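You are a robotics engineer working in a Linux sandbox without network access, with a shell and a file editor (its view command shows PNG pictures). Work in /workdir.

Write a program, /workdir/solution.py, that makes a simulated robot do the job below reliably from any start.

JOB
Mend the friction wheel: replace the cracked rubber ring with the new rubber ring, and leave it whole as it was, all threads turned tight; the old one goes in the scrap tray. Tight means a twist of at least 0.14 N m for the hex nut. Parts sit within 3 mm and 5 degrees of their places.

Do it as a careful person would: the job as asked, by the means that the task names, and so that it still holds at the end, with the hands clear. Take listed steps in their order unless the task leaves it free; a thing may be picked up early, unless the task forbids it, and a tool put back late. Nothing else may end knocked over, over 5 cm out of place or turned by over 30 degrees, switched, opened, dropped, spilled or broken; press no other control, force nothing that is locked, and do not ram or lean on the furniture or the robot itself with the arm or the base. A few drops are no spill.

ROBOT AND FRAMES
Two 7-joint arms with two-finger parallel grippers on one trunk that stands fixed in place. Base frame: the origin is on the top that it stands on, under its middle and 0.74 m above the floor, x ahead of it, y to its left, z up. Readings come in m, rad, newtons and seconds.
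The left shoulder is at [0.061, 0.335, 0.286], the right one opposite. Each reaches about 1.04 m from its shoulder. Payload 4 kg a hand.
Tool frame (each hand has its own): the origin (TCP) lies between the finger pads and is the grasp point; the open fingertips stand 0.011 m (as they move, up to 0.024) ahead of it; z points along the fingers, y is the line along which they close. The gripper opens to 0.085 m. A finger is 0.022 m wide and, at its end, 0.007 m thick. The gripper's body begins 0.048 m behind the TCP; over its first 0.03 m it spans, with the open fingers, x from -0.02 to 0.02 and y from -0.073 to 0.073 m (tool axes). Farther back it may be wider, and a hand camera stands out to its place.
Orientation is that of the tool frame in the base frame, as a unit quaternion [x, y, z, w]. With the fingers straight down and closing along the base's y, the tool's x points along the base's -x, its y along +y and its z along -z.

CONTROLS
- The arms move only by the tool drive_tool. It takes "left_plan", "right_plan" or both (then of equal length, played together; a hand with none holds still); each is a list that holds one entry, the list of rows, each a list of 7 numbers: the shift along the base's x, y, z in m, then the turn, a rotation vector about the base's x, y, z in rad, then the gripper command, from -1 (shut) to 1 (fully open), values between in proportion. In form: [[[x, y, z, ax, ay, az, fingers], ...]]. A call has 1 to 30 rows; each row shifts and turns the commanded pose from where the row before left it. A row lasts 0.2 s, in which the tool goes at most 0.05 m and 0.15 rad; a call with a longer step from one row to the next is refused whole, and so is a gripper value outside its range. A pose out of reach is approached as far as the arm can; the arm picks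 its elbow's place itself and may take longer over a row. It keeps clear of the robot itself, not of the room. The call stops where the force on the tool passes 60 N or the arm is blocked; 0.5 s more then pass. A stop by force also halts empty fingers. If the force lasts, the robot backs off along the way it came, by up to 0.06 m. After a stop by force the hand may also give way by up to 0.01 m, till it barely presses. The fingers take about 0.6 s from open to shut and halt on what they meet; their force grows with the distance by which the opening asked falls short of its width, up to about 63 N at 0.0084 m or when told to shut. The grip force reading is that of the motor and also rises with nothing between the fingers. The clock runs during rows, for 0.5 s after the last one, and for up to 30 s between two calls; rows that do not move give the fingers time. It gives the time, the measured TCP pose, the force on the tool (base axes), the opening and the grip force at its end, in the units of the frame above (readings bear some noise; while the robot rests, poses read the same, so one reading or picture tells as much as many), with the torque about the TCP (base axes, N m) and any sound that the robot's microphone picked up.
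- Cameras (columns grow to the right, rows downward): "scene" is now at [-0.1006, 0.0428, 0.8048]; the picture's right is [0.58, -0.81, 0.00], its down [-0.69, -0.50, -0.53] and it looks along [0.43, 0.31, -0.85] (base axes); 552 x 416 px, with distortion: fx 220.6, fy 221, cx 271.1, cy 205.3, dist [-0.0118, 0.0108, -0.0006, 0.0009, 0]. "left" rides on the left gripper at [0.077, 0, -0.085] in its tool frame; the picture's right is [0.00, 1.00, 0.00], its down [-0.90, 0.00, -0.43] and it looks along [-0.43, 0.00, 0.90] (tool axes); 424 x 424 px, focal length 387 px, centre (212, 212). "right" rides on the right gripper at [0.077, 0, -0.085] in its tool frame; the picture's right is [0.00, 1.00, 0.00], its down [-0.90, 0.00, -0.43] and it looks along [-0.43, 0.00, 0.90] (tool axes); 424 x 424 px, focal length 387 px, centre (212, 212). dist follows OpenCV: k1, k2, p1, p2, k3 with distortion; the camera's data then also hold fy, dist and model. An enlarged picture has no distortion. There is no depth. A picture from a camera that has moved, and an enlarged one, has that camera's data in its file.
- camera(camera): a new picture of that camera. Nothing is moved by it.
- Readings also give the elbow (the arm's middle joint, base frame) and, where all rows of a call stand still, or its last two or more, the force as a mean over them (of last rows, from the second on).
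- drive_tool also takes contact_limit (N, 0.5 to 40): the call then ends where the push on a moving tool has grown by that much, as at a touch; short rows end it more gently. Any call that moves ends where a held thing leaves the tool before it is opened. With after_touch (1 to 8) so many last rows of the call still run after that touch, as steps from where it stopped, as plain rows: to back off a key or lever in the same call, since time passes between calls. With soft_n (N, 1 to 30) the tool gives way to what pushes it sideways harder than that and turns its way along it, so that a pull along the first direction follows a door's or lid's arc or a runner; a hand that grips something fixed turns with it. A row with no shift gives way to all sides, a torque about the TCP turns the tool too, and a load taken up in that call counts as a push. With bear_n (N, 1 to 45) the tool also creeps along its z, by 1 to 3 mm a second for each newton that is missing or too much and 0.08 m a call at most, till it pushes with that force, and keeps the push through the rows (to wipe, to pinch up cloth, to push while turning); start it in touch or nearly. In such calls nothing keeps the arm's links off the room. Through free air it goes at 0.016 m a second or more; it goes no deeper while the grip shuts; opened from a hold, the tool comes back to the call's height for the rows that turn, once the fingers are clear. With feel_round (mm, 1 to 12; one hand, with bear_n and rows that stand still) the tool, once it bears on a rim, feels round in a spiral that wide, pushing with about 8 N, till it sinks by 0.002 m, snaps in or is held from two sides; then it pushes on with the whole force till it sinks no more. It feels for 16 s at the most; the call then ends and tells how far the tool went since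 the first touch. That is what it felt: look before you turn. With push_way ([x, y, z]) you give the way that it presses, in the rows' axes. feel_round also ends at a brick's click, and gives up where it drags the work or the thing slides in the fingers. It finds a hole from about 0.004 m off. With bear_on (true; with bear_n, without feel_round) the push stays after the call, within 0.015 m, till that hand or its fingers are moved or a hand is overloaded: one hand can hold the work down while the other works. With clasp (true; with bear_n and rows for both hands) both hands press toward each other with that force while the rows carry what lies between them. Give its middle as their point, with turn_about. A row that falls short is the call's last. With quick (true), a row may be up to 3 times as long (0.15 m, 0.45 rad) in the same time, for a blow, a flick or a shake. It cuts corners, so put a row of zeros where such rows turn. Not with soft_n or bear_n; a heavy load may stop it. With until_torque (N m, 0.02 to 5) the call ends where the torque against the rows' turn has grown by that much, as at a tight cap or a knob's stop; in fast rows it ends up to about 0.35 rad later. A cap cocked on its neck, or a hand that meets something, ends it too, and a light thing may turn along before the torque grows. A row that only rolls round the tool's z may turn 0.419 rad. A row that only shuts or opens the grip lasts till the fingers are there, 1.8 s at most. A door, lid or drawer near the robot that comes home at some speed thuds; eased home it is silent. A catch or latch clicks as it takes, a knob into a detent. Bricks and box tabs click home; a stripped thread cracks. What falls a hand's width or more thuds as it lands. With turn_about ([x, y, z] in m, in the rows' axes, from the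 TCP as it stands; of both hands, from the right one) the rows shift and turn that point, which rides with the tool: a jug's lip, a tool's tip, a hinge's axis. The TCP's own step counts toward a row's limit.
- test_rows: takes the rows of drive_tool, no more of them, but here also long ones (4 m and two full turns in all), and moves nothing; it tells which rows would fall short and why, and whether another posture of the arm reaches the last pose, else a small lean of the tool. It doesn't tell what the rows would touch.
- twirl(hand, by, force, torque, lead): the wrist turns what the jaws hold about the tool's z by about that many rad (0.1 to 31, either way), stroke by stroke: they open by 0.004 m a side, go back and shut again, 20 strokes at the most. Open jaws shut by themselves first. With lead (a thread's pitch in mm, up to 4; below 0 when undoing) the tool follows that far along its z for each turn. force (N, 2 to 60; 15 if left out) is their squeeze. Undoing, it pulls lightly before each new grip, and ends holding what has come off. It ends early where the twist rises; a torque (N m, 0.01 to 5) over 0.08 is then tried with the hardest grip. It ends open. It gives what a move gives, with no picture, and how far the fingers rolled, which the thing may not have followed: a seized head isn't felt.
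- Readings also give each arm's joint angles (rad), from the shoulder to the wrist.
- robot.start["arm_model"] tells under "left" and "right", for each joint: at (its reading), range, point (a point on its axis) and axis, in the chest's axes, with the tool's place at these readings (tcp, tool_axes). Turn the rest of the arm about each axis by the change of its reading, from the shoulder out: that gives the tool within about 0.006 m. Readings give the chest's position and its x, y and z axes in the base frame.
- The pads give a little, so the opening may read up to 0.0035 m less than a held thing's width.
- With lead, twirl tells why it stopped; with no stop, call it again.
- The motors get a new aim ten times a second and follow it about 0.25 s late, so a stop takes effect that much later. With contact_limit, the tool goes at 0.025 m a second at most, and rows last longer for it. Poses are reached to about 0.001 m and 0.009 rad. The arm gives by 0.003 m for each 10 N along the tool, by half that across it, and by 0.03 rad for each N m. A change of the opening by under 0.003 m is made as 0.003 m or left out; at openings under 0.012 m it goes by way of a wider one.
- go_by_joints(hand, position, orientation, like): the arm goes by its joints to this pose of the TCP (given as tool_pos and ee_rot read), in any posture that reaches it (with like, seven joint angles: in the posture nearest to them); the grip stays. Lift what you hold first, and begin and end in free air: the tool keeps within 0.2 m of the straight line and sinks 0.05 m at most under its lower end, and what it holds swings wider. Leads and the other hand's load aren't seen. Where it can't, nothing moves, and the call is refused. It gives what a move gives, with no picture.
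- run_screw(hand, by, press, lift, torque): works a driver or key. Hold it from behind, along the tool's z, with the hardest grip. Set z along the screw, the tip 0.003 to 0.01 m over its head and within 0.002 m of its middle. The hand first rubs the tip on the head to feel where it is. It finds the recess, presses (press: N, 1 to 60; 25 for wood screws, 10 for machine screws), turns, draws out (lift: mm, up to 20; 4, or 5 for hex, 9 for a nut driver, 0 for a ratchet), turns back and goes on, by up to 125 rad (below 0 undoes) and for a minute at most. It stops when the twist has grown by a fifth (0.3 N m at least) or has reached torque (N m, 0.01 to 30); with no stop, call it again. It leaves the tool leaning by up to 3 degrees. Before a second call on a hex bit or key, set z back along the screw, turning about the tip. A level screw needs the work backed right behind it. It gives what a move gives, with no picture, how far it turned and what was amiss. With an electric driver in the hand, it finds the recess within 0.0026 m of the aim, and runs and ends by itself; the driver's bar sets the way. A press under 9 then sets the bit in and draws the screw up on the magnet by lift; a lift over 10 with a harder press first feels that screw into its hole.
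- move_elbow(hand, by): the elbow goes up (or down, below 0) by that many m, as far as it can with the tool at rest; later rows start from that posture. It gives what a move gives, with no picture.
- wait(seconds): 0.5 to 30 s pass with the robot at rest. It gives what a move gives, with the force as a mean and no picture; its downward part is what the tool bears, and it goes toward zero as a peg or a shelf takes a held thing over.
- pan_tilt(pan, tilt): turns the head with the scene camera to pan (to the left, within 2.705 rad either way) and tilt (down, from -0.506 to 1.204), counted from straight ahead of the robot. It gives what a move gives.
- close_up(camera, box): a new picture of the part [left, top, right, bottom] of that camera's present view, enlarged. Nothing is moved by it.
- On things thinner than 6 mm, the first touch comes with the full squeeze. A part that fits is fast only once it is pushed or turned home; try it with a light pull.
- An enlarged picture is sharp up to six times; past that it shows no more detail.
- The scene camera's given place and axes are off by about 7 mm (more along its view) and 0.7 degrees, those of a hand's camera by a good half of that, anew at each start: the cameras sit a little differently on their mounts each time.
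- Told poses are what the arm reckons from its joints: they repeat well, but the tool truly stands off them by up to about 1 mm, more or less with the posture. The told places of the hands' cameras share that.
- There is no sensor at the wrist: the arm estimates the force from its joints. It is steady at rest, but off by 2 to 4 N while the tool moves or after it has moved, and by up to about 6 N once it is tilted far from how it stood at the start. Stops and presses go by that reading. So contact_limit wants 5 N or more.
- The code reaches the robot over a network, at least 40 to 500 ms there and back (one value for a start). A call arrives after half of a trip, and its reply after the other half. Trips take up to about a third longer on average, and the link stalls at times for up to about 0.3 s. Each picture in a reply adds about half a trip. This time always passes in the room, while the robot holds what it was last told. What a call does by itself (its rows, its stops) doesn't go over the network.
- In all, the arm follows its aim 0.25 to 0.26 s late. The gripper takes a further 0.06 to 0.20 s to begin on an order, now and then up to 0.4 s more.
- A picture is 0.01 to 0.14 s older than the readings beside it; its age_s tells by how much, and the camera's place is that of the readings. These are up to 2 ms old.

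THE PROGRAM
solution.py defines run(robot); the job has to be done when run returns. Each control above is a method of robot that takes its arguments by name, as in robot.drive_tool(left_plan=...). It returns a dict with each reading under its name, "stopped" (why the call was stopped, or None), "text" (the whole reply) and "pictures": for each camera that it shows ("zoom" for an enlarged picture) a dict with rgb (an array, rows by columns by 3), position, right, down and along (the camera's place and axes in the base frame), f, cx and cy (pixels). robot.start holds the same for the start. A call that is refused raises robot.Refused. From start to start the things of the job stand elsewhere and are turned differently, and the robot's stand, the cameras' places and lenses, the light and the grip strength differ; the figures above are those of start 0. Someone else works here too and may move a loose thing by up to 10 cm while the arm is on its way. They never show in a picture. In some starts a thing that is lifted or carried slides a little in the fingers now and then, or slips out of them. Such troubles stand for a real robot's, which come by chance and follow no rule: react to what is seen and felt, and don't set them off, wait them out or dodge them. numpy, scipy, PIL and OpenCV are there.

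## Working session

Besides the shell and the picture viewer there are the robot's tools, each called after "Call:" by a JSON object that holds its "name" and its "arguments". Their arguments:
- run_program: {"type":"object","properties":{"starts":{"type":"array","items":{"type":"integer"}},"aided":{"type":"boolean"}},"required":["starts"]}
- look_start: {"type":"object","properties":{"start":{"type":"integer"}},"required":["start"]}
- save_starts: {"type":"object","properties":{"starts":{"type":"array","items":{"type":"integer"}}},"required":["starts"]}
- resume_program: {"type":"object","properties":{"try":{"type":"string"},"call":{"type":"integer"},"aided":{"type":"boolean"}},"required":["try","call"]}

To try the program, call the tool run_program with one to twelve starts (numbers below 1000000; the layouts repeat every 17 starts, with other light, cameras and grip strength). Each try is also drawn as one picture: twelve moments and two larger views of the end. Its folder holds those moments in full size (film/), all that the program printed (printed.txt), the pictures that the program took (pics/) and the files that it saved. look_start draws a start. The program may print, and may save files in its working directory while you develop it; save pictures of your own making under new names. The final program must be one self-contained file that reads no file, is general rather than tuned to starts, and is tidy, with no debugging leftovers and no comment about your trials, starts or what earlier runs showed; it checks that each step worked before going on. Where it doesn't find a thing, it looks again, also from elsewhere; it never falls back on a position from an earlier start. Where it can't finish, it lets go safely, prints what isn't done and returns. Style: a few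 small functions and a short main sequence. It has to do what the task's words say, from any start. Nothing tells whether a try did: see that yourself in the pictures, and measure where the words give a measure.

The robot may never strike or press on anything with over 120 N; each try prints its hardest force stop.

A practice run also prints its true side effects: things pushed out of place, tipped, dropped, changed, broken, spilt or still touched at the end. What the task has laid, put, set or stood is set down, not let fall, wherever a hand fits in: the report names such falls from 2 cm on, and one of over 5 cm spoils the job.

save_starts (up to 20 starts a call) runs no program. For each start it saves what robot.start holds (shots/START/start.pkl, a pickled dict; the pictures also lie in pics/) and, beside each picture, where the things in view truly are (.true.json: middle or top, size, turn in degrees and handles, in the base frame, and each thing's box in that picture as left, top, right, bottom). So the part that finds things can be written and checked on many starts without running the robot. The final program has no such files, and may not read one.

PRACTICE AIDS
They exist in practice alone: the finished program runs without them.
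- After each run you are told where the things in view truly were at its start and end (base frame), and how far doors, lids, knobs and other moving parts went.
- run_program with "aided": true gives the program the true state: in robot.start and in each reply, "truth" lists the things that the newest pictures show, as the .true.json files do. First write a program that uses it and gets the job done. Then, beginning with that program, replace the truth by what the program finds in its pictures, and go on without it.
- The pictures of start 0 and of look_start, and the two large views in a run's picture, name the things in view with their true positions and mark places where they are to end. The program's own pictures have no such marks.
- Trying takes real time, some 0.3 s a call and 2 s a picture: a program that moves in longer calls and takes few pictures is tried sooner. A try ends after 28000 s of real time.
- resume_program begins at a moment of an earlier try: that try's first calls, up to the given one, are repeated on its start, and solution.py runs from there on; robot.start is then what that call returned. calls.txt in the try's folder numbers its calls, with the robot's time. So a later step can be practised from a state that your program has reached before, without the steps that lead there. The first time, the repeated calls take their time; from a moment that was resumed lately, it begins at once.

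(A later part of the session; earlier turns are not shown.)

```bash
cd /workdir; cat main.py
```

```text
"""Replace the cracked rubber ring of the friction wheel with the new one.

The arm beside the wheel breaks the nuts loose with the wrench. The other arm, which has
room to stand upright, takes the wheel apart, changes the ring and puts it together again.
"""
import math
from collections import namedtuple

import cv2
import numpy as np
from scipy.optimize import least_squares
from scipy.spatial.transform import Rotation as Rot

D = math.radians
UP = np.array([0.0, 0.0, 1.0])
TRIES = 6

# The robot: tool-frame points, the hand as balls (x, y, z, radius), and the room to leave round its posts.
OPEN = 0.085
FINGERTIPS, WRIST = np.array([0, 0, 0.0245]), np.array([0, 0, -0.31])
BALLS = np.array([(x, side * y, z, r) for side in (-1, 1) for x, y, z, r in
                  ((0, 0.018, 0.012, 0.012), (0, 0.04, -0.025, 0.02), (0, 0.05, -0.07, 0.025), (0.075, 0.025, -0.095, 0.025))])
POSTS = (((0.0, 0.0), 0.16), ((0.06, 0.33), 0.14), ((0.06, -0.33), 0.14))
HOLD = {}

# The wheel: heights of the seats, and the thread.
RING_SEAT, PLATE_SEAT, NUT_SEAT, THREAD_START, NUT_TOP = 0.033, 0.047, 0.05, 0.0575, 0.06
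STUD_CIRCLE, PITCH = 0.035, 0.00125
STROKES = round(6 * (THREAD_START - NUT_SEAT) / PITCH)


class Trouble(Exception):
    """A step did not work."""


def wrap(angle, period=2 * math.pi):
    return (angle + period / 2) % period - period / 2


def at(xy, z):
    return np.array([xy[0], xy[1], z], float)


def ray(angle):
    return np.stack([np.cos(angle), np.sin(angle)], -1)


def bearing(v):
    return math.atan2(v[1], v[0])


def gap(a, b):
    return math.hypot(a[0] - b[0], a[1] - b[1])


def spokes(count, first=0.0):
    return first + np.arange(count) * 2 * math.pi / count


def attitude(yaw, lean):
    """Fingers down, the camera's side facing `yaw`, the hand leaning that way by `lean`."""
    return Rot.from_euler('ZYX', [yaw, lean, math.pi])


# ---------------------------------------------------------------- what the things look like

# Weights on log(red, green, blue) that make a material stand out by about 1.
BRASS, STEEL, RED, BLACK = np.array([(0, 2, -2), (3, 0, -3), (2, -2, 0), (-0.6, -0.6, -0.6)])

# An outline. grain: the step of a search; period: the turn after which it looks the same, 0 if round.
Shape = namedtuple('Shape', 'grain period radius height edges')
# How a thing is taken: `wall` from its axis and `rise` over its foot, by the tool's point `pad`.
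Grasp = namedtuple('Grasp', 'turns leans wall rise pad opening squeeze width')


def rim(tint, radius, foot, top, count, centre=(0, 0)):
    """Edge points (x, y, normal, foot, top, tint) of a round wall; a negative radius is a hole."""
    return [[*(centre + radius * n), *n, foot, top, *tint] for n in ray(spokes(count))]


def flats(tint, sides, foot, top):
    """Edge points of a prism; a side is its distance from the axis, its width and its number of points."""
    return [[*(depth * n + width * s * np.array([-n[1], n[0]])), *n, foot, top, *tint]
            for n, (depth, width, count) in zip(ray(spokes(len(sides))), sides) for s in np.linspace(-0.35, 0.35, count)]


def holes(radius, foot, top):
    return [e for centre in STUD_CIRCLE * ray(spokes(3)) for e in rim(BRASS, -radius, foot, top, 10, centre)]


def ring_shape(tint):
    return Shape(0.006, 0, 0.063, 0.014, np.array(rim(tint, 0.063, 0.002, 0.012, 24) + rim(tint, -0.046, 0.002, 0.012, 24)))


DISC = Shape(0.008, 0, 0.07, 0.066, np.array(rim(BRASS, 0.056, 0.048, 0.05, 24)))
WHEEL = Shape(0.004, D(120), 0.07, 0.066, np.array(
    rim(BRASS, 0.056, 0.048, 0.05, 36) + rim(BRASS, -0.0115, 0.062, 0.062, 12) + holes(0.0073, NUT_TOP, NUT_TOP)))
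PLATE = Shape(0.003, D(120), 0.056, 0.017, np.array(rim(BRASS, 0.056, 0.001, 0.003, 36) + holes(0.0048, 0, 0.003)))
NUT = Shape(0.0015, D(60), 0.008, 0.01, np.array(
    flats(STEEL, [(0.0065, 0.0075, 3)] * 6, 0.01, 0.01) + rim(BLACK, 0.004, 0.01, 0.01, 6)))
NEW_RING, OLD_RING, SCRAP_RING = ring_shape(BLACK), ring_shape(STEEL), ring_shape(-RED)
TRAY = Shape(0.012, D(90), 0.115, 0.03, np.array(flats(RED, [(0.085, 0.17, 5)] * 4, 0.004, 0.03)))
STAND = Shape(0.005, D(90), 0.05, 0.038, np.array(flats(BLACK, [(0.035, 0.07, 5)] * 4, 0, 0.038)))
WRENCH = Shape(0.006, D(180), 0.047, 0.102, np.array(
    [e for tint in (RED, BRASS) for e in flats(tint, [(0.045, 0.01, 2), (0.008, 0.1, 5)] * 2, 0.087, 0.101)]))
WRENCH_REST = 0.006

NUT_GRASP = Grasp([D(30)], [0, D(12), D(20)], 0, 0.002, FINGERTIPS, 0.024, 0.009, 0.013)
PLATE_GRASP = Grasp(spokes(6), [0, D(12)], 0, 0.005, FINGERTIPS, 0.045, 0.02, 0.0327)
RING_GRASP = Grasp([D(90), D(-90)], [0, D(10), D(20)], 0.0545, 0.006, FINGERTIPS, 0.033, 0.008, 0.0182)
WRENCH_GRASP = Grasp(spokes(2), [D(25)], 0, 0.091, np.zeros(3), 0.04, 0, 0.0156)


# ---------------------------------------------------------------- seeing

class View:
    """A picture with its camera. A hand's camera is corrected by its mount, and its fingers are blanked out."""

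    def __init__(self, picture, hand=None):
        self.picture, self.hand = picture, hand
        self.image = cv2.GaussianBlur(np.log(picture['rgb'].astype(np.float32) + 12), (0, 0), 0.8)
        self.aim(hand.mount if hand else np.zeros(6))
        for side in (-1, 1) if hand else ():
            inner = hand.read('gripper_width') / 2 - 0.002
            finger = [(x, side * y, z) for x in (-0.015, 0.015)
                      for y, z in ((inner, 0.026), (inner + 0.014, 0.026), (inner, -0.035), (0.075, -0.035))]
            pixels = self.project(hand.read('tool_pos') + Rot.from_quat(hand.read('ee_rot')).apply(finger))
            cv2.fillConvexPoly(self.image, cv2.convexHull(pixels.astype(np.int32)), (math.nan,) * 3)

    def aim(self, mount):
        told = np.array([self.picture[k] for k in ('right', 'down', 'along')])
        self.mount = mount
        self.position = self.picture['position'] + mount[:3] @ told
        self.axes = Rot.from_rotvec(mount[3:]).as_matrix() @ told

    def project(self, points):
        p, local = self.picture, (points - self.position) @ self.axes.T
        slopes = local[..., :2] / np.maximum(local[..., 2:], 1e-3)
        return slopes * (p['f'], p.get('fy', p['f'])) + (p['cx'] - 0.5, p['cy'] - 0.5)

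    def colours(self, points):
        """Log colours at a table of points; NaN where they are out of sight."""
        return cv2.remap(self.image, self.project(points).astype(np.float32), None, cv2.INTER_LINEAR,
                         borderValue=(math.nan,) * 3)


def outline(view, shape, pose):
    """The shape's silhouette at pose (x, y, z, angle): points and their normals."""
    edges, turn = shape.edges, Rot.from_euler('z', pose[3])
    normals = turn.apply(np.c_[edges[:, 2:4], np.zeros(len(edges))])
    foot, top = (pose[:3] + turn.apply(edges[:, [0, 1, k]]) for k in (4, 5))
    facing = np.sum(normals * (view.position - top), axis=1, keepdims=True) > 0
    return np.where(facing, foot, top), normals


def contrast(view, shape, pose, shifts):
    """How well the outline shows, from 0 to 1, at each shift from the pose."""
    points, normals = outline(view, shape, pose)
    points = points + shifts[:, None]
    steps = view.colours(points - shape.grain * normals) - view.colours(points + shape.grain * normals)
    steps = np.tanh(np.einsum('ijk,jk->ij', steps, shape.edges[:, 6:]))
    return np.nansum(steps, axis=1) / np.maximum(np.isfinite(steps).sum(axis=1), 0.6 * len(normals))


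def trace(view, shape, pose, span):
    """Where the picture's edges lie within `span` of the outline: pixels, and normals weighted by contrast."""
    points, normals = outline(view, shape, pose)
    offsets = np.linspace(-span, span, 25)
    colours = view.colours(points[:, None] + offsets[:, None] * normals[:, None])
    profiles = np.einsum('ijk,ik->ij', colours, shape.edges[:, 6:])
    profiles[np.isnan(profiles).any(axis=1)] = 0
    falls = np.maximum(-np.gradient(profiles, axis=1), 0)
    peaks = np.maximum(falls - 0.5 * falls.max(axis=1, keepdims=True), 0) + 1e-9
    found = points + normals * (peaks @ offsets / peaks.sum(axis=1))[:, None]
    along = view.project(found + 0.001 * np.cross(normals, UP)) - view.project(found)
    weights = np.tanh(falls.sum(axis=1)) / (np.linalg.norm(along, axis=1) + 1e-9)
    return view.project(found), along[:, ::-1] * (1, -1) * weights[:, None]


def fit(views, shape, pose, play=(0.02, 0.02, 0, 1), mount_play=(0,) * 6):
    """The pose, and within `mount_play` the camera's mount, that lay the outline best on the edges."""
    start, scale = np.r_[pose, views[0].mount], np.r_[play, mount_play]
    free, best = scale > 0, start.copy()

    def misses(change):
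        best[free] = start[free] + change * scale[free]
        found = [change]
        for view, (pixels, normals) in zip(views, traces):
            view.aim(best[4:].copy())
            found.append(np.sum((view.project(outline(view, shape, best[:4])[0]) - pixels) * normals, axis=1))
        return np.concatenate(found)

    change, pixel = np.zeros(free.sum()), np.linalg.norm(views[0].position - pose[:3]) / views[0].picture['f']
    for span in (1.5, 0.9, 0.5):
        traces = [trace(view, shape, best[:4], max(span * shape.grain, 3 * pixel)) for view in views]
        change = least_squares(misses, change, loss='soft_l1', f_scale=0.7).x
        misses(change)
    return best[:4]


def locate(view, shape, pose, reach, taken=()):
    """The shape's pose within `reach` of the given one and off the `taken` spots; None if it does not show."""
    steps = np.arange(-reach, reach + 1e-6, shape.grain)
    shifts = np.stack(np.meshgrid(steps, steps, [0.0]), -1).reshape(-1, 3)
    centres = pose[:3] + shifts
    pixels = view.project(centres + UP * shape.height) / view.image.shape[1::-1]
    wanted = (np.abs(pixels - 0.5) < 0.7).all(axis=1) & (np.abs(centres[:, 0] - 0.18) < 0.24)
    for spot in taken:
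        wanted &= np.linalg.norm(centres[:, :2] - spot[:2], axis=1) > 1.5 * shape.radius
    shifts, count = shifts[wanted], max(1, round(shape.period / D(10)))
    best, found = 0.55, None
    for turn in wrap(np.arange(count) / count, 1) * shape.period:
        for some in np.array_split(shifts, len(shifts) // 20000 + 1) if len(shifts) else ():
            scores = contrast(view, shape, pose + (0, 0, 0, turn), some)
            if scores.max() > best:
                best, found = scores.max(), pose + (*some[scores.argmax()], turn)
    return None if found is None else fit([view], shape, found)


def bare_table(views):
    """Points of the blue top, each with its distance from anything else."""
    cells = np.stack(np.meshgrid(np.arange(0, 0.48, 0.01), np.arange(-0.8, 0.8, 0.01), [0.0]), -1)[:, :, 0]
    warmths = [view.colours(cells) @ (1, 0, -1) for view in views]
    blue = np.any([warmth < np.nanpercentile(warmth, 20) + 0.2 for warmth in warmths], axis=0).astype(np.uint8)
    room = 0.01 * cv2.distanceTransform(np.pad(blue, 1), cv2.DIST_L2, 5)[1:-1, 1:-1]
    return cells[::2, ::2].reshape(-1, 3), room[::2, ::2].ravel()


# ---------------------------------------------------------------- moving

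class Stance(namedtuple('Stance', 'point yaw lean tip', defaults=[FINGERTIPS])):
    """A pose of a hand: its tool-frame point `tip` lies at `point`."""

    def of(self, local):
        return self.point + attitude(self.yaw, self.lean).apply(local - self.tip)

    def by(self, tip):
        return self._replace(point=self.of(tip), tip=tip)

    def raised(self, height):
        return self._replace(point=self.point + UP * height)


def route(a, b):
    """Waypoints from a to b, bent round the trunk and the arms' bases."""
    points = np.linspace(a[:2], b[:2], 2 + int(gap(a, b) / 0.08))
    for post, room in POSTS:
        room = min(room, gap(a, post), gap(b, post))
        for p in points[1:-1]:
            if gap(p, post) < room:
                p[0] = post[0] + math.sqrt(room ** 2 - (p[1] - post[1]) ** 2)
    return points


class Hand:
    """An arm. A leg of its moves is a dict with any of a Stance's fields and the fingers' width."""

    def __init__(self, robot, side):
        self.robot, self.side, self.state = robot, side, robot.start
        self.sign = 1 if side == 'left' else -1
        self.shoulder = np.array([0.061, 0.335 * self.sign, 0.286])
        self.tip, self.width, self.mount = FINGERTIPS, OPEN, np.zeros(6)
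        self.wheel = self.held = self.home = None
        self.yaw = self.ahead(self.read('tool_pos')) - self.sign * self.read('joint angles')[6]
        self.sync()

    def read(self, name):
        return np.array(self.state[f'{self.side}_{name}'])

    def ahead(self, point):
        return bearing(point - self.shoulder)

    def sync(self):
        """Plan on from the measured pose."""
        self.pos, self.rot = self.read('tool_pos'), Rot.from_quat(self.read('ee_rot'))
        yaw, self.lean, _ = self.rot.as_euler('ZYX')
        self.yaw += wrap(yaw - self.yaw)

    @property
    def point(self):
        return self.pos + self.rot.apply(self.tip)

    @property
    def stance(self):
        return Stance(self.point, self.yaw, self.lean, self.tip)

    def look(self):
        return View(self.robot.camera(camera=self.side)['pictures'][self.side], self)

    def rows(self, legs, step, turn):
        pos, rot, yaw, lean, width, tip, rows = self.pos, self.rot, self.yaw, self.lean, self.width, self.tip, []
        for leg in legs:
            tip, width = leg.get('tip', tip), leg.get('width', width)
            now = np.array([*(pos + rot.apply(tip)), yaw, lean])
            yaw, lean = leg.get('yaw', yaw), leg.get('lean', lean)
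            goal = np.array([*leg.get('point', now[:3]), yaw, lean])
            sweep = math.hypot(*(goal - now)[3:])
            way = np.linalg.norm((goal - now)[:3]) + sweep * np.linalg.norm(tip)
            for q in np.linspace(now, goal, 1 + max(1, math.ceil(max(sweep / turn, way / step))))[1:]:
                r = attitude(*q[3:])
                p = q[:3] - r.apply(tip)
                rows.append([*(p - pos).tolist(), *(r * rot.inv()).as_rotvec().tolist(), 2 * width / OPEN - 1])
                pos, rot = p, r
        return rows, (pos, rot, yaw, lean, width, tip)

    def can(self, *legs):
        try:
            reply = self.robot.test_rows(**{self.side + '_plan': [self.rows(legs, 0.6, 1.3)[0]]})
        except self.robot.Refused:
            return False
        return 'fall short' not in reply['text']

    def go(self, *legs, step=0.035, turn=0.13, **options):
        """Drive the legs; True if a touch ended them."""
        rows, goal = self.rows(legs, step, turn)
        for i in range(0, len(rows), 30):
            self.state = self.robot.drive_tool(**{self.side + '_plan': [rows[i:i + 30]]}, **options)
            stopped = self.state['stopped'] or ('out of reach' in self.state['text'] and 'out of reach')
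            if stopped:
                break
        self.pos, self.rot, self.yaw, self.lean, self.width, self.tip = goal
        if stopped:
            self.sync()
            if 'as much as was asked' not in self.state['text']:
< truncated lines 326-565 >
... for y in np.linspace(-0.36, 0.36, 5)]
        for point in [None] + sorted(stations, key=lambda p: gap(p, first)):
            if point is None:
                view = self.scene()
            else:
                view = self.look_at(self.hands[int(point[1] < 0)], point, spokes(12), 0.18)
            parts = [p for p in parts if not (view and (view.hand or p.shape is not NUT) and self.sight(p, view, 0.6))]
            if not parts:
                return
        raise Trouble(f'{parts[0].name} is not to be found')

    def calibrate(self, hand):
        """Look at the wheel from several sides: that gives its pose and the camera's mount for this arm."""
        views, pose = [], self.wheel.pose
        for offset, distance in ((-60, 0.09), (-20, 0.12), (20, 0.09), (60, 0.12), (0, 0.08), (90, 0.09), (-90, 0.09)):
            view = len(views) < 4 and self.look_at(hand, at(pose, NUT_SEAT), [self.near.ahead(pose[:3]) + D(offset)], distance)
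            found = locate(view, WHEEL, pose, 0.05) if view else None
            if found is not None:
                views, pose = views + [view], found
        if len(views) < 2:
            raise Trouble(f'the {hand.side} hand cannot get a good look at the wheel')
        hand.wheel = self.wheel.pose = fit(views, WHEEL, pose, (0.02, 0.02, 0.0003, 1), (0.004,) * 3 + (0.007,) * 3)
        hand.mount = views[0].mount

    def survey(self):
        """Draw the arms aside and find everything."""
        scenes = [View(self.robot.start['pictures']['scene'])]
        side = self.wheel.pose[1] if self.sight(self.wheel, scenes[0]) else 0.0
        self.near, self.far = self.hands if side > 0 else self.hands[::-1]
        for hand, azimuth, reach in ((self.near, D(30) + 2.4 * abs(side), 0.36), (self.far, 0, 0.29)):
            hand.home = Stance(at(hand.shoulder[:2] + reach * ray(hand.sign * azimuth), 0.17), 0, 0)
            hand.go(dict(point=np.minimum(hand.point, (0.34, 1, 1))), dict(point=at(hand.home.point, hand.point[2]), yaw=0))
            self.park(hand)
        scenes.append(self.scene())
        self.find(self.wheel)
        seen = self.wheel.pose
        self.calibrate(self.near)
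        for scene in scenes:
            scene.position = scene.position + at(self.wheel.pose - seen, 0)
        self.table = bare_table(scenes)
        hidden = [p for p in (self.tray, self.new_ring, self.wrench) if not any(self.sight(p, scene) for scene in scenes)]
        if hidden:
            self.find(*hidden)

    def find_seats(self):
        """Set out the wheel's seats as the arm that works on them sees them."""
        self.calibrate(self.far)
        centre, angle = self.far.wheel[:2], self.far.wheel[3]
        self.plate.seat = Place(at(centre, PLATE_SEAT), [angle])
        between_studs = [a + d for a in spokes(3, angle + D(60)) for d in (0, D(-15), D(15))]
        self.old_ring.seat = self.new_ring.seat = Place(at(centre, RING_SEAT), between_studs)
        for nut, azimuth in zip(self.nuts, spokes(3, angle)):
            nut.seat = Place(at(centre + STUD_CIRCLE * ray(azimuth), NUT_SEAT), spokes(2, azimuth), D(-60))
        for part in (self.plate, self.old_ring, *self.nuts):
            part.sit()

    def spots(self, part, hands):
        """Free places on the table that the given hands reach, the nearest to the wheel first."""
        cells, room = self.table
        things = self.obstacles(None if part.seated or part is self.busy.held else part.pose)
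        aside = np.linalg.norm(cells[:, None, :2] - things[:, :2], axis=2) - things[:, 2] - np.where(things[:, 3] > 0.07, 0.08, 0)
        free = (room > part.shape.radius + 0.035) & (aside.min(axis=1) > part.shape.radius + 0.04) & (cells[:, 0] > 0.14)
        for hand in self.hands:
            reach = np.linalg.norm(cells[:, :2] - hand.shoulder[:2], axis=1)
            free &= (0.28 < reach) & (reach < 0.67) if hand in hands else 0.19 < reach
        return [Place(cell, spokes(12)) for cell in sorted(cells[free], key=lambda c: gap(c, self.wheel.pose))[:12:2]]

    # ------------------------------------------------------------ handling things

    def choose_grip(self, hand, part, places):
        """(turn, stance) of the easiest grip with which the hand can also set the part on one of the places."""
        grasp, options = part.grasp, []
        for lean in grasp.leans:
            for turn in grasp.turns:
                rise = grasp.rise + (0.011 * math.sin(lean) if grasp.pad[2] else 0)
                tip = grasp.pad - attitude(0, lean).inv().apply(at(grasp.wall * ray(-turn), rise))
                picks, puts = (self.stances(hand, p, turn, lean, tip)[:4] for p in ([part.place()], places))
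                options += [(a[0] + b[0], turn, a, b) for a in picks for b in puts]
        hand.sync()
        reachable = {}
        for _, turn, pick, put in sorted(options, key=lambda o: o[0])[:60]:
            above = pick[1].by(FINGERTIPS)
            legs = [*self.way(hand.stance.by(FINGERTIPS), above), above._asdict(), dict(yaw=above.yaw + pick[2].swing)]
            if id(pick) not in reachable:
                reachable[id(pick)] = hand.can(*legs)
            onward = [*self.way(pick[1], put[1])[::2], put[1].raised(0.05)._asdict(), put[1]._asdict()]
            if reachable[id(pick)] and hand.can(*legs[::2], above._asdict(), *onward, dict(yaw=put[1].yaw + put[2].swing)):
                return turn, pick[1]
        return None

    def hover(self, hand, stance, width):
        hand.sync()
        hand.go(*self.way(hand.stance.by(FINGERTIPS), stance.by(FINGERTIPS).raised(0.04)), dict(width=width), HOLD)

    def take(self, hand, part, turn, stance):
        """Look at the part from above, grip it and lift it; False if it turns out to lie elsewhere."""
        grasp, before = part.grasp, part.pose
        self.hover(hand, stance, Nut.GAP if part.seated and part in self.nuts else grasp.opening)
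        if not part.seated:
            view = hand.look()
            if not self.sight(part, view):
                self.find(part)
                return False
            change = part.pose - before if part.shape.period else np.r_[(part.pose - before)[:3], 0]
            if np.linalg.norm(change[:3]) > 0.012 or abs(change[3]) > D(15):
                return False
            stance = stance._replace(point=part.pose[:3], yaw=stance.yaw + change[3])
        if hand.lower(stance.raised(part.undone * PITCH / 6 if part.seated and part in self.nuts else 0)) > 0.003:
            raise Trouble(f'the fingers met something at the {part.name}')
        hand.go(dict(width=grasp.squeeze), HOLD, HOLD)
        if not hand.grips(grasp):
            raise Trouble(f'the grip on the {part.name} failed')
        hand.sync()
        hand.tip, hand.turn, hand.tilt = hand.rot.inv().apply(stance.point - hand.pos), turn, stance.lean
        hand.tip[1] = stance.tip[1]
        if part.seated:
            part.detach(hand, stance)
        hand.held, part.seated = part, False
        if not hand.lift(0.03):
            raise Trouble(f'the {part.name} is stuck')
        return True

    def put(self, hand, places):
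        """Carry the held part to one of the places and lower it until it touches; how high it stays, and where."""
        part = hand.held
        spread = max(0.06, part.grasp.wall + 0.045, part.shape.radius + 0.01)
        option = self.visit(hand, self.stances(hand, places, hand.turn, hand.tilt, hand.tip), spread)
        if option is None:
            raise Trouble(f'the {hand.side} arm reaches no place for the {part.name}')
        _, stance, place = option
        if place.holder:
            before = place.holder.pose
            if not self.sight(place.holder, hand.look(), 0.02) or gap(place.holder.pose, before) > 0.012:
                return math.inf
            stance = stance._replace(point=stance.point + at(place.holder.pose - before, 0))
        hand.aimed = stance
        left = hand.lower(stance, slack=0.004)
        if not hand.grips(part.grasp):
            raise Trouble(f'the {part.name} has left the hand')
        return left

    def release(self, hand, part):
        """Let go, rise, and see where the part lies."""
        part.pose = np.r_[hand.aimed.point, hand.aimed.yaw - hand.turn]
        hand.let_go(Nut.GAP if part in self.nuts else part.grasp.opening)

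    def set_aside(self, hand, hands):
        part, spots = hand.held, self.spots(hand.held, hands)
        for _ in range(3):
            if -0.003 < self.put(hand, spots) < 0.008:
                self.release(hand, part)
                if not self.sight(part, hand.look()):
                    self.find(part)
                return
            hand.lift(0.03)
            spots = [s for s in self.spots(part, hands) if gap(s.point, hand.aimed.point) > 0.03]
        raise Trouble(f'there is no room for the {part.name}')

    def recover(self, trouble):
        """After a mishap: a part that is still held is set aside, one that is lost is looked for."""
        print('Trying again:', trouble)
        hand = self.busy
        part = hand.held
        hand.sync()
        if part and hand.grips(part.grasp):
            hand.lift(0.02)
            self.stow(hand) if part is self.wrench else self.set_aside(hand, [self.far])
            return
        if part:
            part.pose = np.r_[hand.point[:2], part.pose[2:]]
        hand.held, hand.tip = None, FINGERTIPS
        hand.go(dict(width=hand.read('gripper_width') + 0.008), HOLD)
        hand.lift(0.05)

    def bring(self, part, places, arrive):
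        """Take a part to one of its places, by way of the table where one arm cannot do it all."""
        for _ in range(TRIES):
            try:
                both = [self.far] if part.seated else [self.far, self.near]
                last = both if places() != [part.seat] else [self.far]
                for hand, direct in [(h, True) for h in last] + [(h, False) for h in both]:
                    grip = self.choose_grip(self.use(hand), part, places() if direct else self.spots(part, self.hands))
                    if grip:
                        break
                else:
                    raise Trouble(f'no arm can move the {part.name}')
                if self.take(hand, part, *grip):
                    if direct and arrive(hand, part):
                        return
                    if hand.held:
                        hand.lift(0.02)
                        self.set_aside(hand, [self.far] if direct else self.hands)
            except Trouble as trouble:
                self.recover(trouble)
        raise Trouble(f'the {part.name} could not be put in its place')

    def stow(self, hand):
        """Stand the wrench in its stand again, turned as it was."""
        for _ in range(3):
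            left = self.put(hand, [Place(at(self.stand.pose, WRENCH_REST), [self.wrench.pose[3]], holder=self.stand)])
            if 0.022 < left < 0.06:
                hand.go(HOLD, HOLD, bear_n=8, feel_round=10, push_way=[0, 0, -1])
                hand.sync()
                left = hand.point[2] - WRENCH_REST
            if left <= 0.022:
                return self.release(hand, self.wrench)
            hand.lift(0.02)
            self.sight(self.stand, hand.look())
        raise Trouble('the wrench does not go into its stand')


# ---------------------------------------------------------------- the steps

def nut_place(hand, k):
    stud = hand.wheel[:2] + STUD_CIRCLE * ray(hand.wheel[3] + k * D(120))
    return Place(at(stud, NUT_TOP), spokes(18), D(100))


def break_loose(bench, hand, k):
    """Turn the socket on a nut until it drops over it, and on from there; False if it does not drop."""
    if bench.put(hand, [nut_place(hand, k)]) > 0.003:
        return False
    start, press = hand.aimed, dict(turn=0.07, bear_n=8, push_way=[0, 0, -1])
    for feel in (False, True):
        if feel:
            hand.lift(0.004)
            hand.lower(start, slack=0.004)
            hand.go(HOLD, HOLD, feel_round=3, **press)
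        hand.go(dict(yaw=start.yaw + D(65)), HOLD, **press)
        hand.sync()
        if hand.point[2] < NUT_TOP - 0.004:
            hand.go(dict(yaw=start.yaw + D(100)), HOLD, **press)
            return hand.lift(0.02)
    return False


def loosen_nuts(bench):
    hand, wrench, tight = bench.near, bench.wrench, [0, 1, 2]
    for _ in range(TRIES):
        try:
            grip = bench.choose_grip(bench.use(hand), wrench, [nut_place(hand, tight[0])])
            if not grip:
                raise Trouble('the wrench is out of reach')
            if bench.take(hand, wrench, *grip):
                bench.stand.pose = np.r_[wrench.pose[:2], 0, wrench.pose[3]]
                while tight and break_loose(bench, hand, tight[0]):
                    tight.pop(0)
                bench.stow(hand)
        except Trouble as trouble:
            bench.recover(trouble)
        if not tight:
            return
    raise Trouble('the nuts could not be loosened')


def lay_aside(bench, part):
    def arrive(hand, part):
        bench.set_aside(hand, [bench.far])
        return True
    bench.bring(part, lambda: bench.spots(part, [bench.far]), arrive)


def scrap(bench, ring):
    def places():
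        return [Place(at(bench.tray.pose, 0.004), spokes(12), holder=bench.tray)]

    def arrive(hand, ring):
        if bench.put(hand, places()) > 0.008:
            return False
        bench.release(hand, ring)
        return locate(hand.look(), SCRAP_RING, ring.pose, 0.03) is not None
    bench.bring(ring, places, arrive)


def install(bench, part):
    def arrive(hand, part):
        height = bench.put(hand, [part.seat]) - (THREAD_START - NUT_SEAT if part in bench.nuts else 0)
        if height > 0.002 or not part.attach(hand, hand.aimed):
            return False
        bench.release(hand, part)
        part.sit()
        return True
    bench.bring(part, lambda: [part.seat], arrive)


def tighten(bench, nut):
    hand = bench.far
    for _ in range(TRIES):
        try:
            grip = bench.choose_grip(bench.use(hand), nut, [nut.seat])
            if grip:
                bench.hover(hand, grip[1], Nut.GAP)
                hand.lower(grip[1].raised(nut.undone * PITCH / 6))
                nut.tighten(hand, grip[1])
                hand.let_go(Nut.GAP)
                return
        except Trouble as trouble:
            bench.recover(trouble)
    raise Trouble(f'{nut.name} could not be tightened')


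def run(robot):
    bench = Bench(robot)
    try:
        bench.survey()
        loosen_nuts(bench)
        bench.find_seats()
        for part in (*bench.nuts, bench.plate):
            lay_aside(bench, part)
        scrap(bench, bench.old_ring)
        for part in (bench.new_ring, bench.plate, *bench.nuts):
            install(bench, part)
        for nut in bench.nuts:
            tighten(bench, nut)
        print('The wheel is mended.')
    except Trouble as trouble:
        print('Not done:', trouble)
    bench.park(bench.busy)
```

```bash
cd /workdir; cat debug.py; cat mk.sh; ls runs | tail -20; ls
```

```text
# ======== practice logging (not part of the final program)
import builtins as _b, traceback as _tb, time as _time, pickle as _pk
np.set_printoptions(precision=4, suppress=True, linewidth=220)
_log = open('log.txt', 'w')
def log(*a): _b.print(*a, file=_log, flush=True)
def print(*a):
    log('PRINT', *a); _b.print(*[str(x)[:160] for x in a])
_T = {}; _views = []; _clock = [0]
class _Spy:
    def __init__(s, robot): s._r = robot; s.start = robot.start; s.Refused = robot.Refused; s.n = 0; s.tests = 0
    def __getattr__(s, name):
        def call(**k):
            try: r = getattr(s._r, name)(**k)
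            except s.Refused as e:
                log('   REFUSED', name, str(e)[:200]); raise
            s.n += 1
            if name == 'test_rows':
                s.tests += 1
                if 'fall short' in r['text']: log('   test:', r['text'][r['text'].find('fall short'):][:130])
            elif name == 'camera':
                log(f'   #{s.n} camera', k['camera'], *[(t['name'][:7], t.get('centre'), t['yaw'], t.get('tilt')) for t in r.get('truth', []) if t['name'] not in ('scrap', 'leaflet') and _T.get((t['name'], str(t.get('centre')))) != (t['yaw'], t.get('tilt'))])
                for t in r.get('truth', []): _T[t['name'], str(t.get('centre'))] = (t['yaw'], t.get('tilt'))
            else:
                side = k.get('hand') or ('left' if 'left_plan' in k else 'right'); H = _H[side]; _clock[0] = r['clock']
                R = Rot.from_quat(r[side + '_ee_rot']); y, l, _ = R.as_euler('ZYX', degrees=True)
                opts = ' '.join(f'{a}={b}' for a, b in k.items() if a in ('contact_limit', 'bear_n', 'feel_round', 'quick'))
                snd = [x for x in r['text'].split('\n') if 'sound' in x.lower() or 'heard' in x.lower()]
                log(f"   #{s.n} {name[:5]} {side[0]} t={r['clock']:.0f} tip", np.array(r[side + '_tool_pos']) + R.apply(H.tip), f"y{y:.0f} l{l:.0f} w{r[side + '_gripper_width']:.4f} g{r[side + '_grasp_force']:.0f} F",
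                    np.round(r[side + '_force']).astype(int), 'q', np.round(r[side + '_joint angles'], 1)[[0, 1, 2, 6]], opts, (r['stopped'] or '')[:70], *snd)
            return r
        return call
_H = {}
def _short(x):
    if isinstance(x, Part): return x.name
    if isinstance(x, Hand): return x.side
    if isinstance(x, Stance): return f'{x.point} y{math.degrees(x.yaw):.0f} l{math.degrees(x.lean):.0f}'
    if isinstance(x, tuple): return '(' + ' '.join(_short(y) for y in x) + ')'
    if isinstance(x, float): return f'{x:.4f}'
    if isinstance(x, (bool, int, np.bool_, np.ndarray, type(None))): return str(x)
    return ''
def _wrap(owner, name, enter=False):
    f = getattr(owner, name) if owner else globals()[name]
    def g(*a, **k):
        if enter: log(f'>> {name}', *[_short(x) for x in a], f't={_clock[0]:.0f}')
        r = f(*a, **k)
        extra = [a[1].pose] if name == 'sight' and r else [a[1].wheel, a[1].mount * 1000] if name == 'calibrate' else []
        log(f'<< {name}', *[_short(x) for x in a], '->', _short(r), *extra)
        return r
    setattr(owner, name, g) if owner else globals().__setitem__(name, g)
for _n in ('sight', 'calibrate', 'choose_grip', 'put', 'release'): _wrap(Bench, _n)
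for _n in ('find', 'take', 'set_aside', 'stow', 'bring', 'park'): _wrap(Bench, _n, True)
for _n in ('detach', 'attach'): _wrap(Nut, _n, True)
_wrap(None, 'break_loose', True)
_hi = Hand.__init__
def _hinit(s, robot, side): _H[side] = s; _hi(s, robot, side)
Hand.__init__ = _hinit
_run = run
def run(robot):
    spy = _Spy(robot)
    try: _run(spy)
    except Exception as e:
        log(_tb.format_exc()); _b.print('CRASH', repr(e)[:200])
    log('END t=%.0f calls %d tests %d' % (_clock[0], spy.n, spy.tests))
_wrap(Nut, 'tighten', True)
_bt = bare_table
def bare_table(views):
    cells, room = _bt(views); _pk.dump((cells, room), open('table.pkl', 'wb')); return cells, room
#!/bin/bash
# practice build: main.py + optional patch files + logging
cat main.py "$@" debug.py > solution.py && python3 -m py_compile solution.py && python3 -m pyflakes main.py 2>/dev/null; wc -l main.py
023_start17
023_start18
023_start19
023_start20
023_start21
023_start22
023_start23
023_start24
023_start25
024_start36
024_start44
024_start51
025_start34
025_start35
025_start36
025_start38
025_start40
025_start44
025_start46
025_start47
__pycache__
core.py
debug.py
dev.py
dmont.py
fast.py
gfit.py
last.sh
lib.py
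main.py
mk.sh
mont.py
motion.py
ortho.py
pics
runs
shots
solution.py
start0
vision.py
vtest.py
vtest2.py
vtest3.py
vtest4.py
```

```bash
cd /workdir; sed -n 318,572p main.py
```

```text
            stopped = self.state['stopped'] or ('out of reach' in self.state['text'] and 'out of reach')
            if stopped:
                break
        self.pos, self.rot, self.yaw, self.lean, self.width, self.tip = goal
        if stopped:
            self.sync()
            if 'as much as was asked' not in self.state['text']:
                raise Trouble(f'the {self.side} arm stopped: {stopped}')
        return bool(stopped)

    def lower(self, stance, slack=0.0):
        """Come straight down to a stance, or `slack` past it, until something is touched; the height left."""
        self.tip = stance.tip
        for _ in range(2):
            self.sync()
            above = stance.raised(self.point[2] - stance.point[2])
            touched = self.go(above._asdict(), HOLD, stance.raised(-slack)._asdict(), HOLD, step=0.005, contact_limit=7)
            self.sync()
            left = self.point[2] - stance.point[2]
            if not touched or left < 0.002:
                break
            self.go(dict(point=self.point + UP * 0.003))
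        return left

    def lift(self, height, limit=20):
        """Rise gently; True if nothing held the hand back."""
        self.sync()
        start = self.point
        self.go(dict(point=start + UP * height), HOLD, step=min(height / 3, 0.005), contact_limit=limit)
        self.sync()
        return self.point[2] - start[2] > 0.7 * height

    def comes_free(self):
        """Pull lightly at what the fingers hold, and go back if it stays."""
        self.sync()
        stance = self.stance
        free = self.lift(0.006, limit=7)
        if not free:
            self.go(stance._asdict())
        return free

    def let_go(self, width):
        self.sync()
        self.held, self.tip = None, FINGERTIPS
        self.go(dict(width=width), HOLD, HOLD, dict(point=self.point + UP * 0.05), HOLD, step=0.015)

    def grips(self, grasp):
        return grasp.squeeze + 0.002 < self.read('gripper_width') and abs(self.read('gripper_width') - grasp.width) < 0.004

    def straighten(self):
        """Bring the elbow back over the line from shoulder to hand."""
        ahead = self.ahead(self.pos)
        like = [-self.sign * ahead, 0.4, 0, 1.6, 0, 1.2, -self.sign * (self.yaw - ahead)]
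        if np.abs(self.read('joint angles') - like)[[0, 2]].max() > 0.7:
            try:
                self.state = self.robot.go_by_joints(hand=self.side, position=self.pos.tolist(),
                                                     orientation=self.rot.as_quat().tolist(), like=like)
            except self.robot.Refused as refusal:
                print('The elbow stays where it is:', refusal)
            self.sync()


# ---------------------------------------------------------------- the things

# Where a thing can lie: the angles it may have there, how far the hand turns there, and what holds it.
Place = namedtuple('Place', 'point angles swing holder', defaults=[0, None])


class Part:
    """A thing with its last known pose (x, y, z, angle) and, if it belongs in the wheel, its seat."""

    def __init__(self, name, shape, grasp=None, rest=0.0):
        self.name, self.shape, self.grasp, self.rest = name, shape, grasp, rest
        self.pose, self.seat, self.seated = None, None, False

    def sit(self):
        self.pose, self.seated = np.r_[self.seat.point, self.seat.angles[0]], True

    def place(self):
        if self.seated:
            return self.seat
        count = {0: 12, D(60): 6}.get(self.shape.period, 1)
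        return Place(self.pose[:3], spokes(count, self.pose[3]))

    def detach(self, hand, stance):
        """Free the gripped part from its seat."""

    def attach(self, hand, stance):
        """Make the held part fast on its seat; False if it is still loose in the hand."""
        return True


class Nut(Part):
    """Turned by the fingertips, a sixth of a turn at a stroke, so that they stay clear of the hub."""

    GAP = 0.019
    undone = 0

    def strokes(self, hand, stance, way, count, squeeze=NUT_GRASP.squeeze, sweep=D(60)):
        """Let go, turn back, grip and turn on, `count` times; way is 1 to undo and -1 to do up."""
        start = stance._replace(yaw=stance.yaw - D(30) * (1 + way))
        for first in range(0, count, 3):
            legs = []
            for _ in range(min(3, count - first)):
                before, self.undone = self.undone, max(self.undone + way, 0)
                legs += [dict(width=self.GAP), start.raised(before * PITCH / 6)._asdict(), HOLD, dict(width=squeeze),
                         dict(point=start.point + UP * self.undone * PITCH / 6, yaw=start.yaw + way * sweep), HOLD]
            hand.sync()
            hand.go(*legs, turn=0.36, quick=True)

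    def detach(self, hand, stance):
        self.strokes(hand, stance, 1, STROKES - 4 - self.undone)
        while self.undone < STROKES + 8:
            if hand.comes_free():
                hand.tip = stance.tip
                return
            self.strokes(hand, stance, 1, 1)
        raise Trouble(f'{self.name} does not come off')

    def attach(self, hand, stance):
        hand.go(HOLD, dict(yaw=stance.yaw - D(60)), HOLD, bear_n=5, push_way=[0, 0, -1])
        self.undone = STROKES
        return not hand.comes_free()

    def tighten(self, hand, stance):
        """Run the nut down until it wedges the fingers apart, then finish with the hardest grip."""
        self.strokes(hand, stance, -1, self.undone - 4)
        for _ in range(12):
            self.strokes(hand, stance, -1, 1, sweep=D(30))
            if hand.read('gripper_width') < NUT_GRASP.width + 0.0008:
                hand.go(dict(yaw=stance.yaw - D(60)), HOLD)
            if hand.read('gripper_width') >= NUT_GRASP.width + 0.0008:
                return self.strokes(hand, stance, -1, 1, squeeze=0.004)
        raise Trouble(f'{self.name} does not get tight')


class Bench:
    """What is known of the table, and the two arms that work on it."""

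    def __init__(self, robot):
        self.robot, self.hands = robot, (Hand(robot, 'left'), Hand(robot, 'right'))
        self.wheel, self.tray, self.stand = Part('wheel', DISC), Part('scrap tray', TRAY), Part('wrench stand', STAND)
        self.wrench = Part('wrench', WRENCH, WRENCH_GRASP, WRENCH_REST)
        self.plate = Part('side plate', PLATE, PLATE_GRASP)
        self.old_ring, self.new_ring = Part('cracked ring', OLD_RING, RING_GRASP), Part('new ring', NEW_RING, RING_GRASP)
        self.nuts = [Nut(f'nut {k}', NUT, NUT_GRASP) for k in (1, 2, 3)]
        self.parts = [self.wheel, self.tray, self.stand, self.wrench, self.plate, self.old_ring, self.new_ring, *self.nuts]
        self.near = self.far = self.busy = self.table = None

    # ------------------------------------------------------------ getting about

    def obstacles(self, clear_of=None):
        """Upright cylinders (x, y, radius, top) for the things that lie about."""
        return np.array([(*p.pose[:2], p.shape.radius, p.pose[2] + p.shape.height) for p in self.parts
                         if p.pose is not None and not p.seated and all(p is not h.held for h in self.hands)
                         and (clear_of is None or gap(p.pose, clear_of) > 0.04)] + [(0, 0, 0, 0)])

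    def strain(self, hand, stance, swing=0):
        """How awkward a stance is: for the arm, and for the things round the hand."""
        total, things = stance.lean / D(10), self.obstacles(stance.point)
        for pose in (stance, stance._replace(yaw=stance.yaw + swing)):
            wrist, balls = pose.of(WRIST), pose.of(BALLS[:, :3])
            if not 0.25 < np.linalg.norm(wrist - hand.shoulder) < 0.73:
                return math.inf
            aside = np.linalg.norm(balls[:, None, :2] - things[:, :2], axis=2) - things[:, 2]
            room = np.hypot(np.maximum(aside, 0), np.maximum(balls[:, 2:] - things[:, 3], 0)) - BALLS[:, 3:]
            excess = ((0.015 - room.min()) / 0.004, (0.32 - gap(wrist, hand.shoulder)) / 0.03,
                      (np.abs(balls[:, 0] - 0.19).max() - 0.18) / 0.03, (abs(pose.yaw - hand.ahead(wrist)) - D(100)) / D(30),
                      *[(0.17 - gap(p, other.shoulder)) / 0.02 for p in (wrist, *balls[3::4]) for other in self.hands])
            total += sum(max(e, 0) for e in excess) / 2
        return total

    def way(self, start, goal, spread=0.06):
        """Legs that rise over the things on the way, cross over and end above or at the goal."""
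        points, things = route(start.point, goal.point), self.obstacles()
        fine = np.concatenate([np.linspace(a, b, 5) for a, b in zip(points, points[1:])])
        aside = np.linalg.norm(fine[:, None] - things[:, :2], axis=2).min(axis=0) - things[:, 2]
        height = np.select([aside < spread, aside < 0.15], [things[:, 3] + 0.025, things[:, 3] - 0.03], 0.03).max()
        legs = [dict(tip=goal.tip, point=at(start.point, max(height, start.point[2])))]
        for share, xy in zip(np.linspace(0, 1, len(points))[1:], points[1:]):
            z, yaw, lean = (a + share * (b - a) for a, b in zip((start.point[2], *start[1:3]), (goal.point[2], *goal[1:3])))
            legs.append(dict(point=at(xy, max(z, height)), yaw=yaw, lean=lean))
        return legs

    def stances(self, hand, places, turn=0.0, lean=0.0, tip=FINGERTIPS):
        """(strain, stance, place) for each way the hand can stand at the places, the easiest first."""
        options = []
        for rank, place in enumerate(places):
            for angle in place.angles:
                middle = Stance(place.point, angle + turn + place.swing / 2, lean, tip)
                ahead = hand.ahead(middle.of(WRIST))
                stance = middle._replace(yaw=ahead + wrap(middle.yaw - ahead) - place.swing / 2)
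                options.append((self.strain(hand, stance, place.swing) + 0.1 * rank + 0.1 * abs(middle.yaw - ahead), stance, place))
        return sorted((o for o in options if o[0] < math.inf), key=lambda o: o[0])

    def visit(self, hand, options, spread=0.06):
        """Go above the first of the options that the arm can reach; that option, or None."""
        hand.sync()
        for option in options[:12]:
            _, stance, place = option
            legs = self.way(hand.stance.by(stance.tip), stance, spread)
            if hand.can(*legs, stance._asdict(), dict(yaw=stance.yaw + place.swing)):
                hand.go(*legs, HOLD)
                return option
        return None

    def park(self, hand):
        hand.sync()
        hand.tip = FINGERTIPS
        hand.go(*self.way(hand.stance, hand.home), dict(width=OPEN), HOLD)
        hand.straighten()

    def use(self, hand):
        """Only one arm is out over the table at a time."""
        if self.busy not in (None, hand):
            self.park(self.busy)
        self.busy = hand
        return hand

    # ------------------------------------------------------------ finding things

    def scene(self):
        return View(self.robot.camera(camera='scene')['pictures']['scene'])

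    def sight(self, part, view, reach=0.13):
        """Look for a part round where it last was, or all over the table; True if it shows."""
        guess = part.pose if part.pose is not None else np.array([0.18, 0, part.rest, 0])
        taken = [p.pose for p in self.parts if p is not part and p.shape is part.shape and p.pose is not None]
        for z in dict.fromkeys((guess[2], part.rest)):
            pose = locate(view, part.shape, np.r_[guess[:2], z, guess[3]], reach if part.pose is not None else 0.8, taken)
            if pose is not None:
                part.pose = pose
                return True
        return False

    def look_at(self, hand, point, yaws, distance):
        """A view of a point from the easiest stance; None if the arm gets to none."""
        place = Place(point, yaws)
        options = [(strain, stance.by(FINGERTIPS), place) for lean in (0, D(15), D(25))
                   for strain, stance, _ in self.stances(self.use(hand), [place], lean=lean, tip=UP * distance)]
        return hand.look() if self.visit(hand, sorted(options, key=lambda o: o[0])) else None

    def find(self, *parts):
        """Search with the head's camera, then with the hands' from one station after another."""
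        middle = self.wheel.pose if self.wheel.pose is not None else np.zeros(2)
        first = parts[0].pose if parts[0].pose is not None else self.near.home.point
        stations = [at((x, middle[1] + y), 0.03) for x in (0.12, 0.3) for y in np.linspace(-0.36, 0.36, 5)]
        for point in [None] + sorted(stations, key=lambda p: gap(p, first)):
            if point is None:
                view = self.scene()
            else:
                view = self.look_at(self.hands[int(point[1] < 0)], point, spokes(12), 0.18)
            parts = [p for p in parts if not (view and (view.hand or p.shape is not NUT) and self.sight(p, view, 0.6))]
            if not parts:
                return
```

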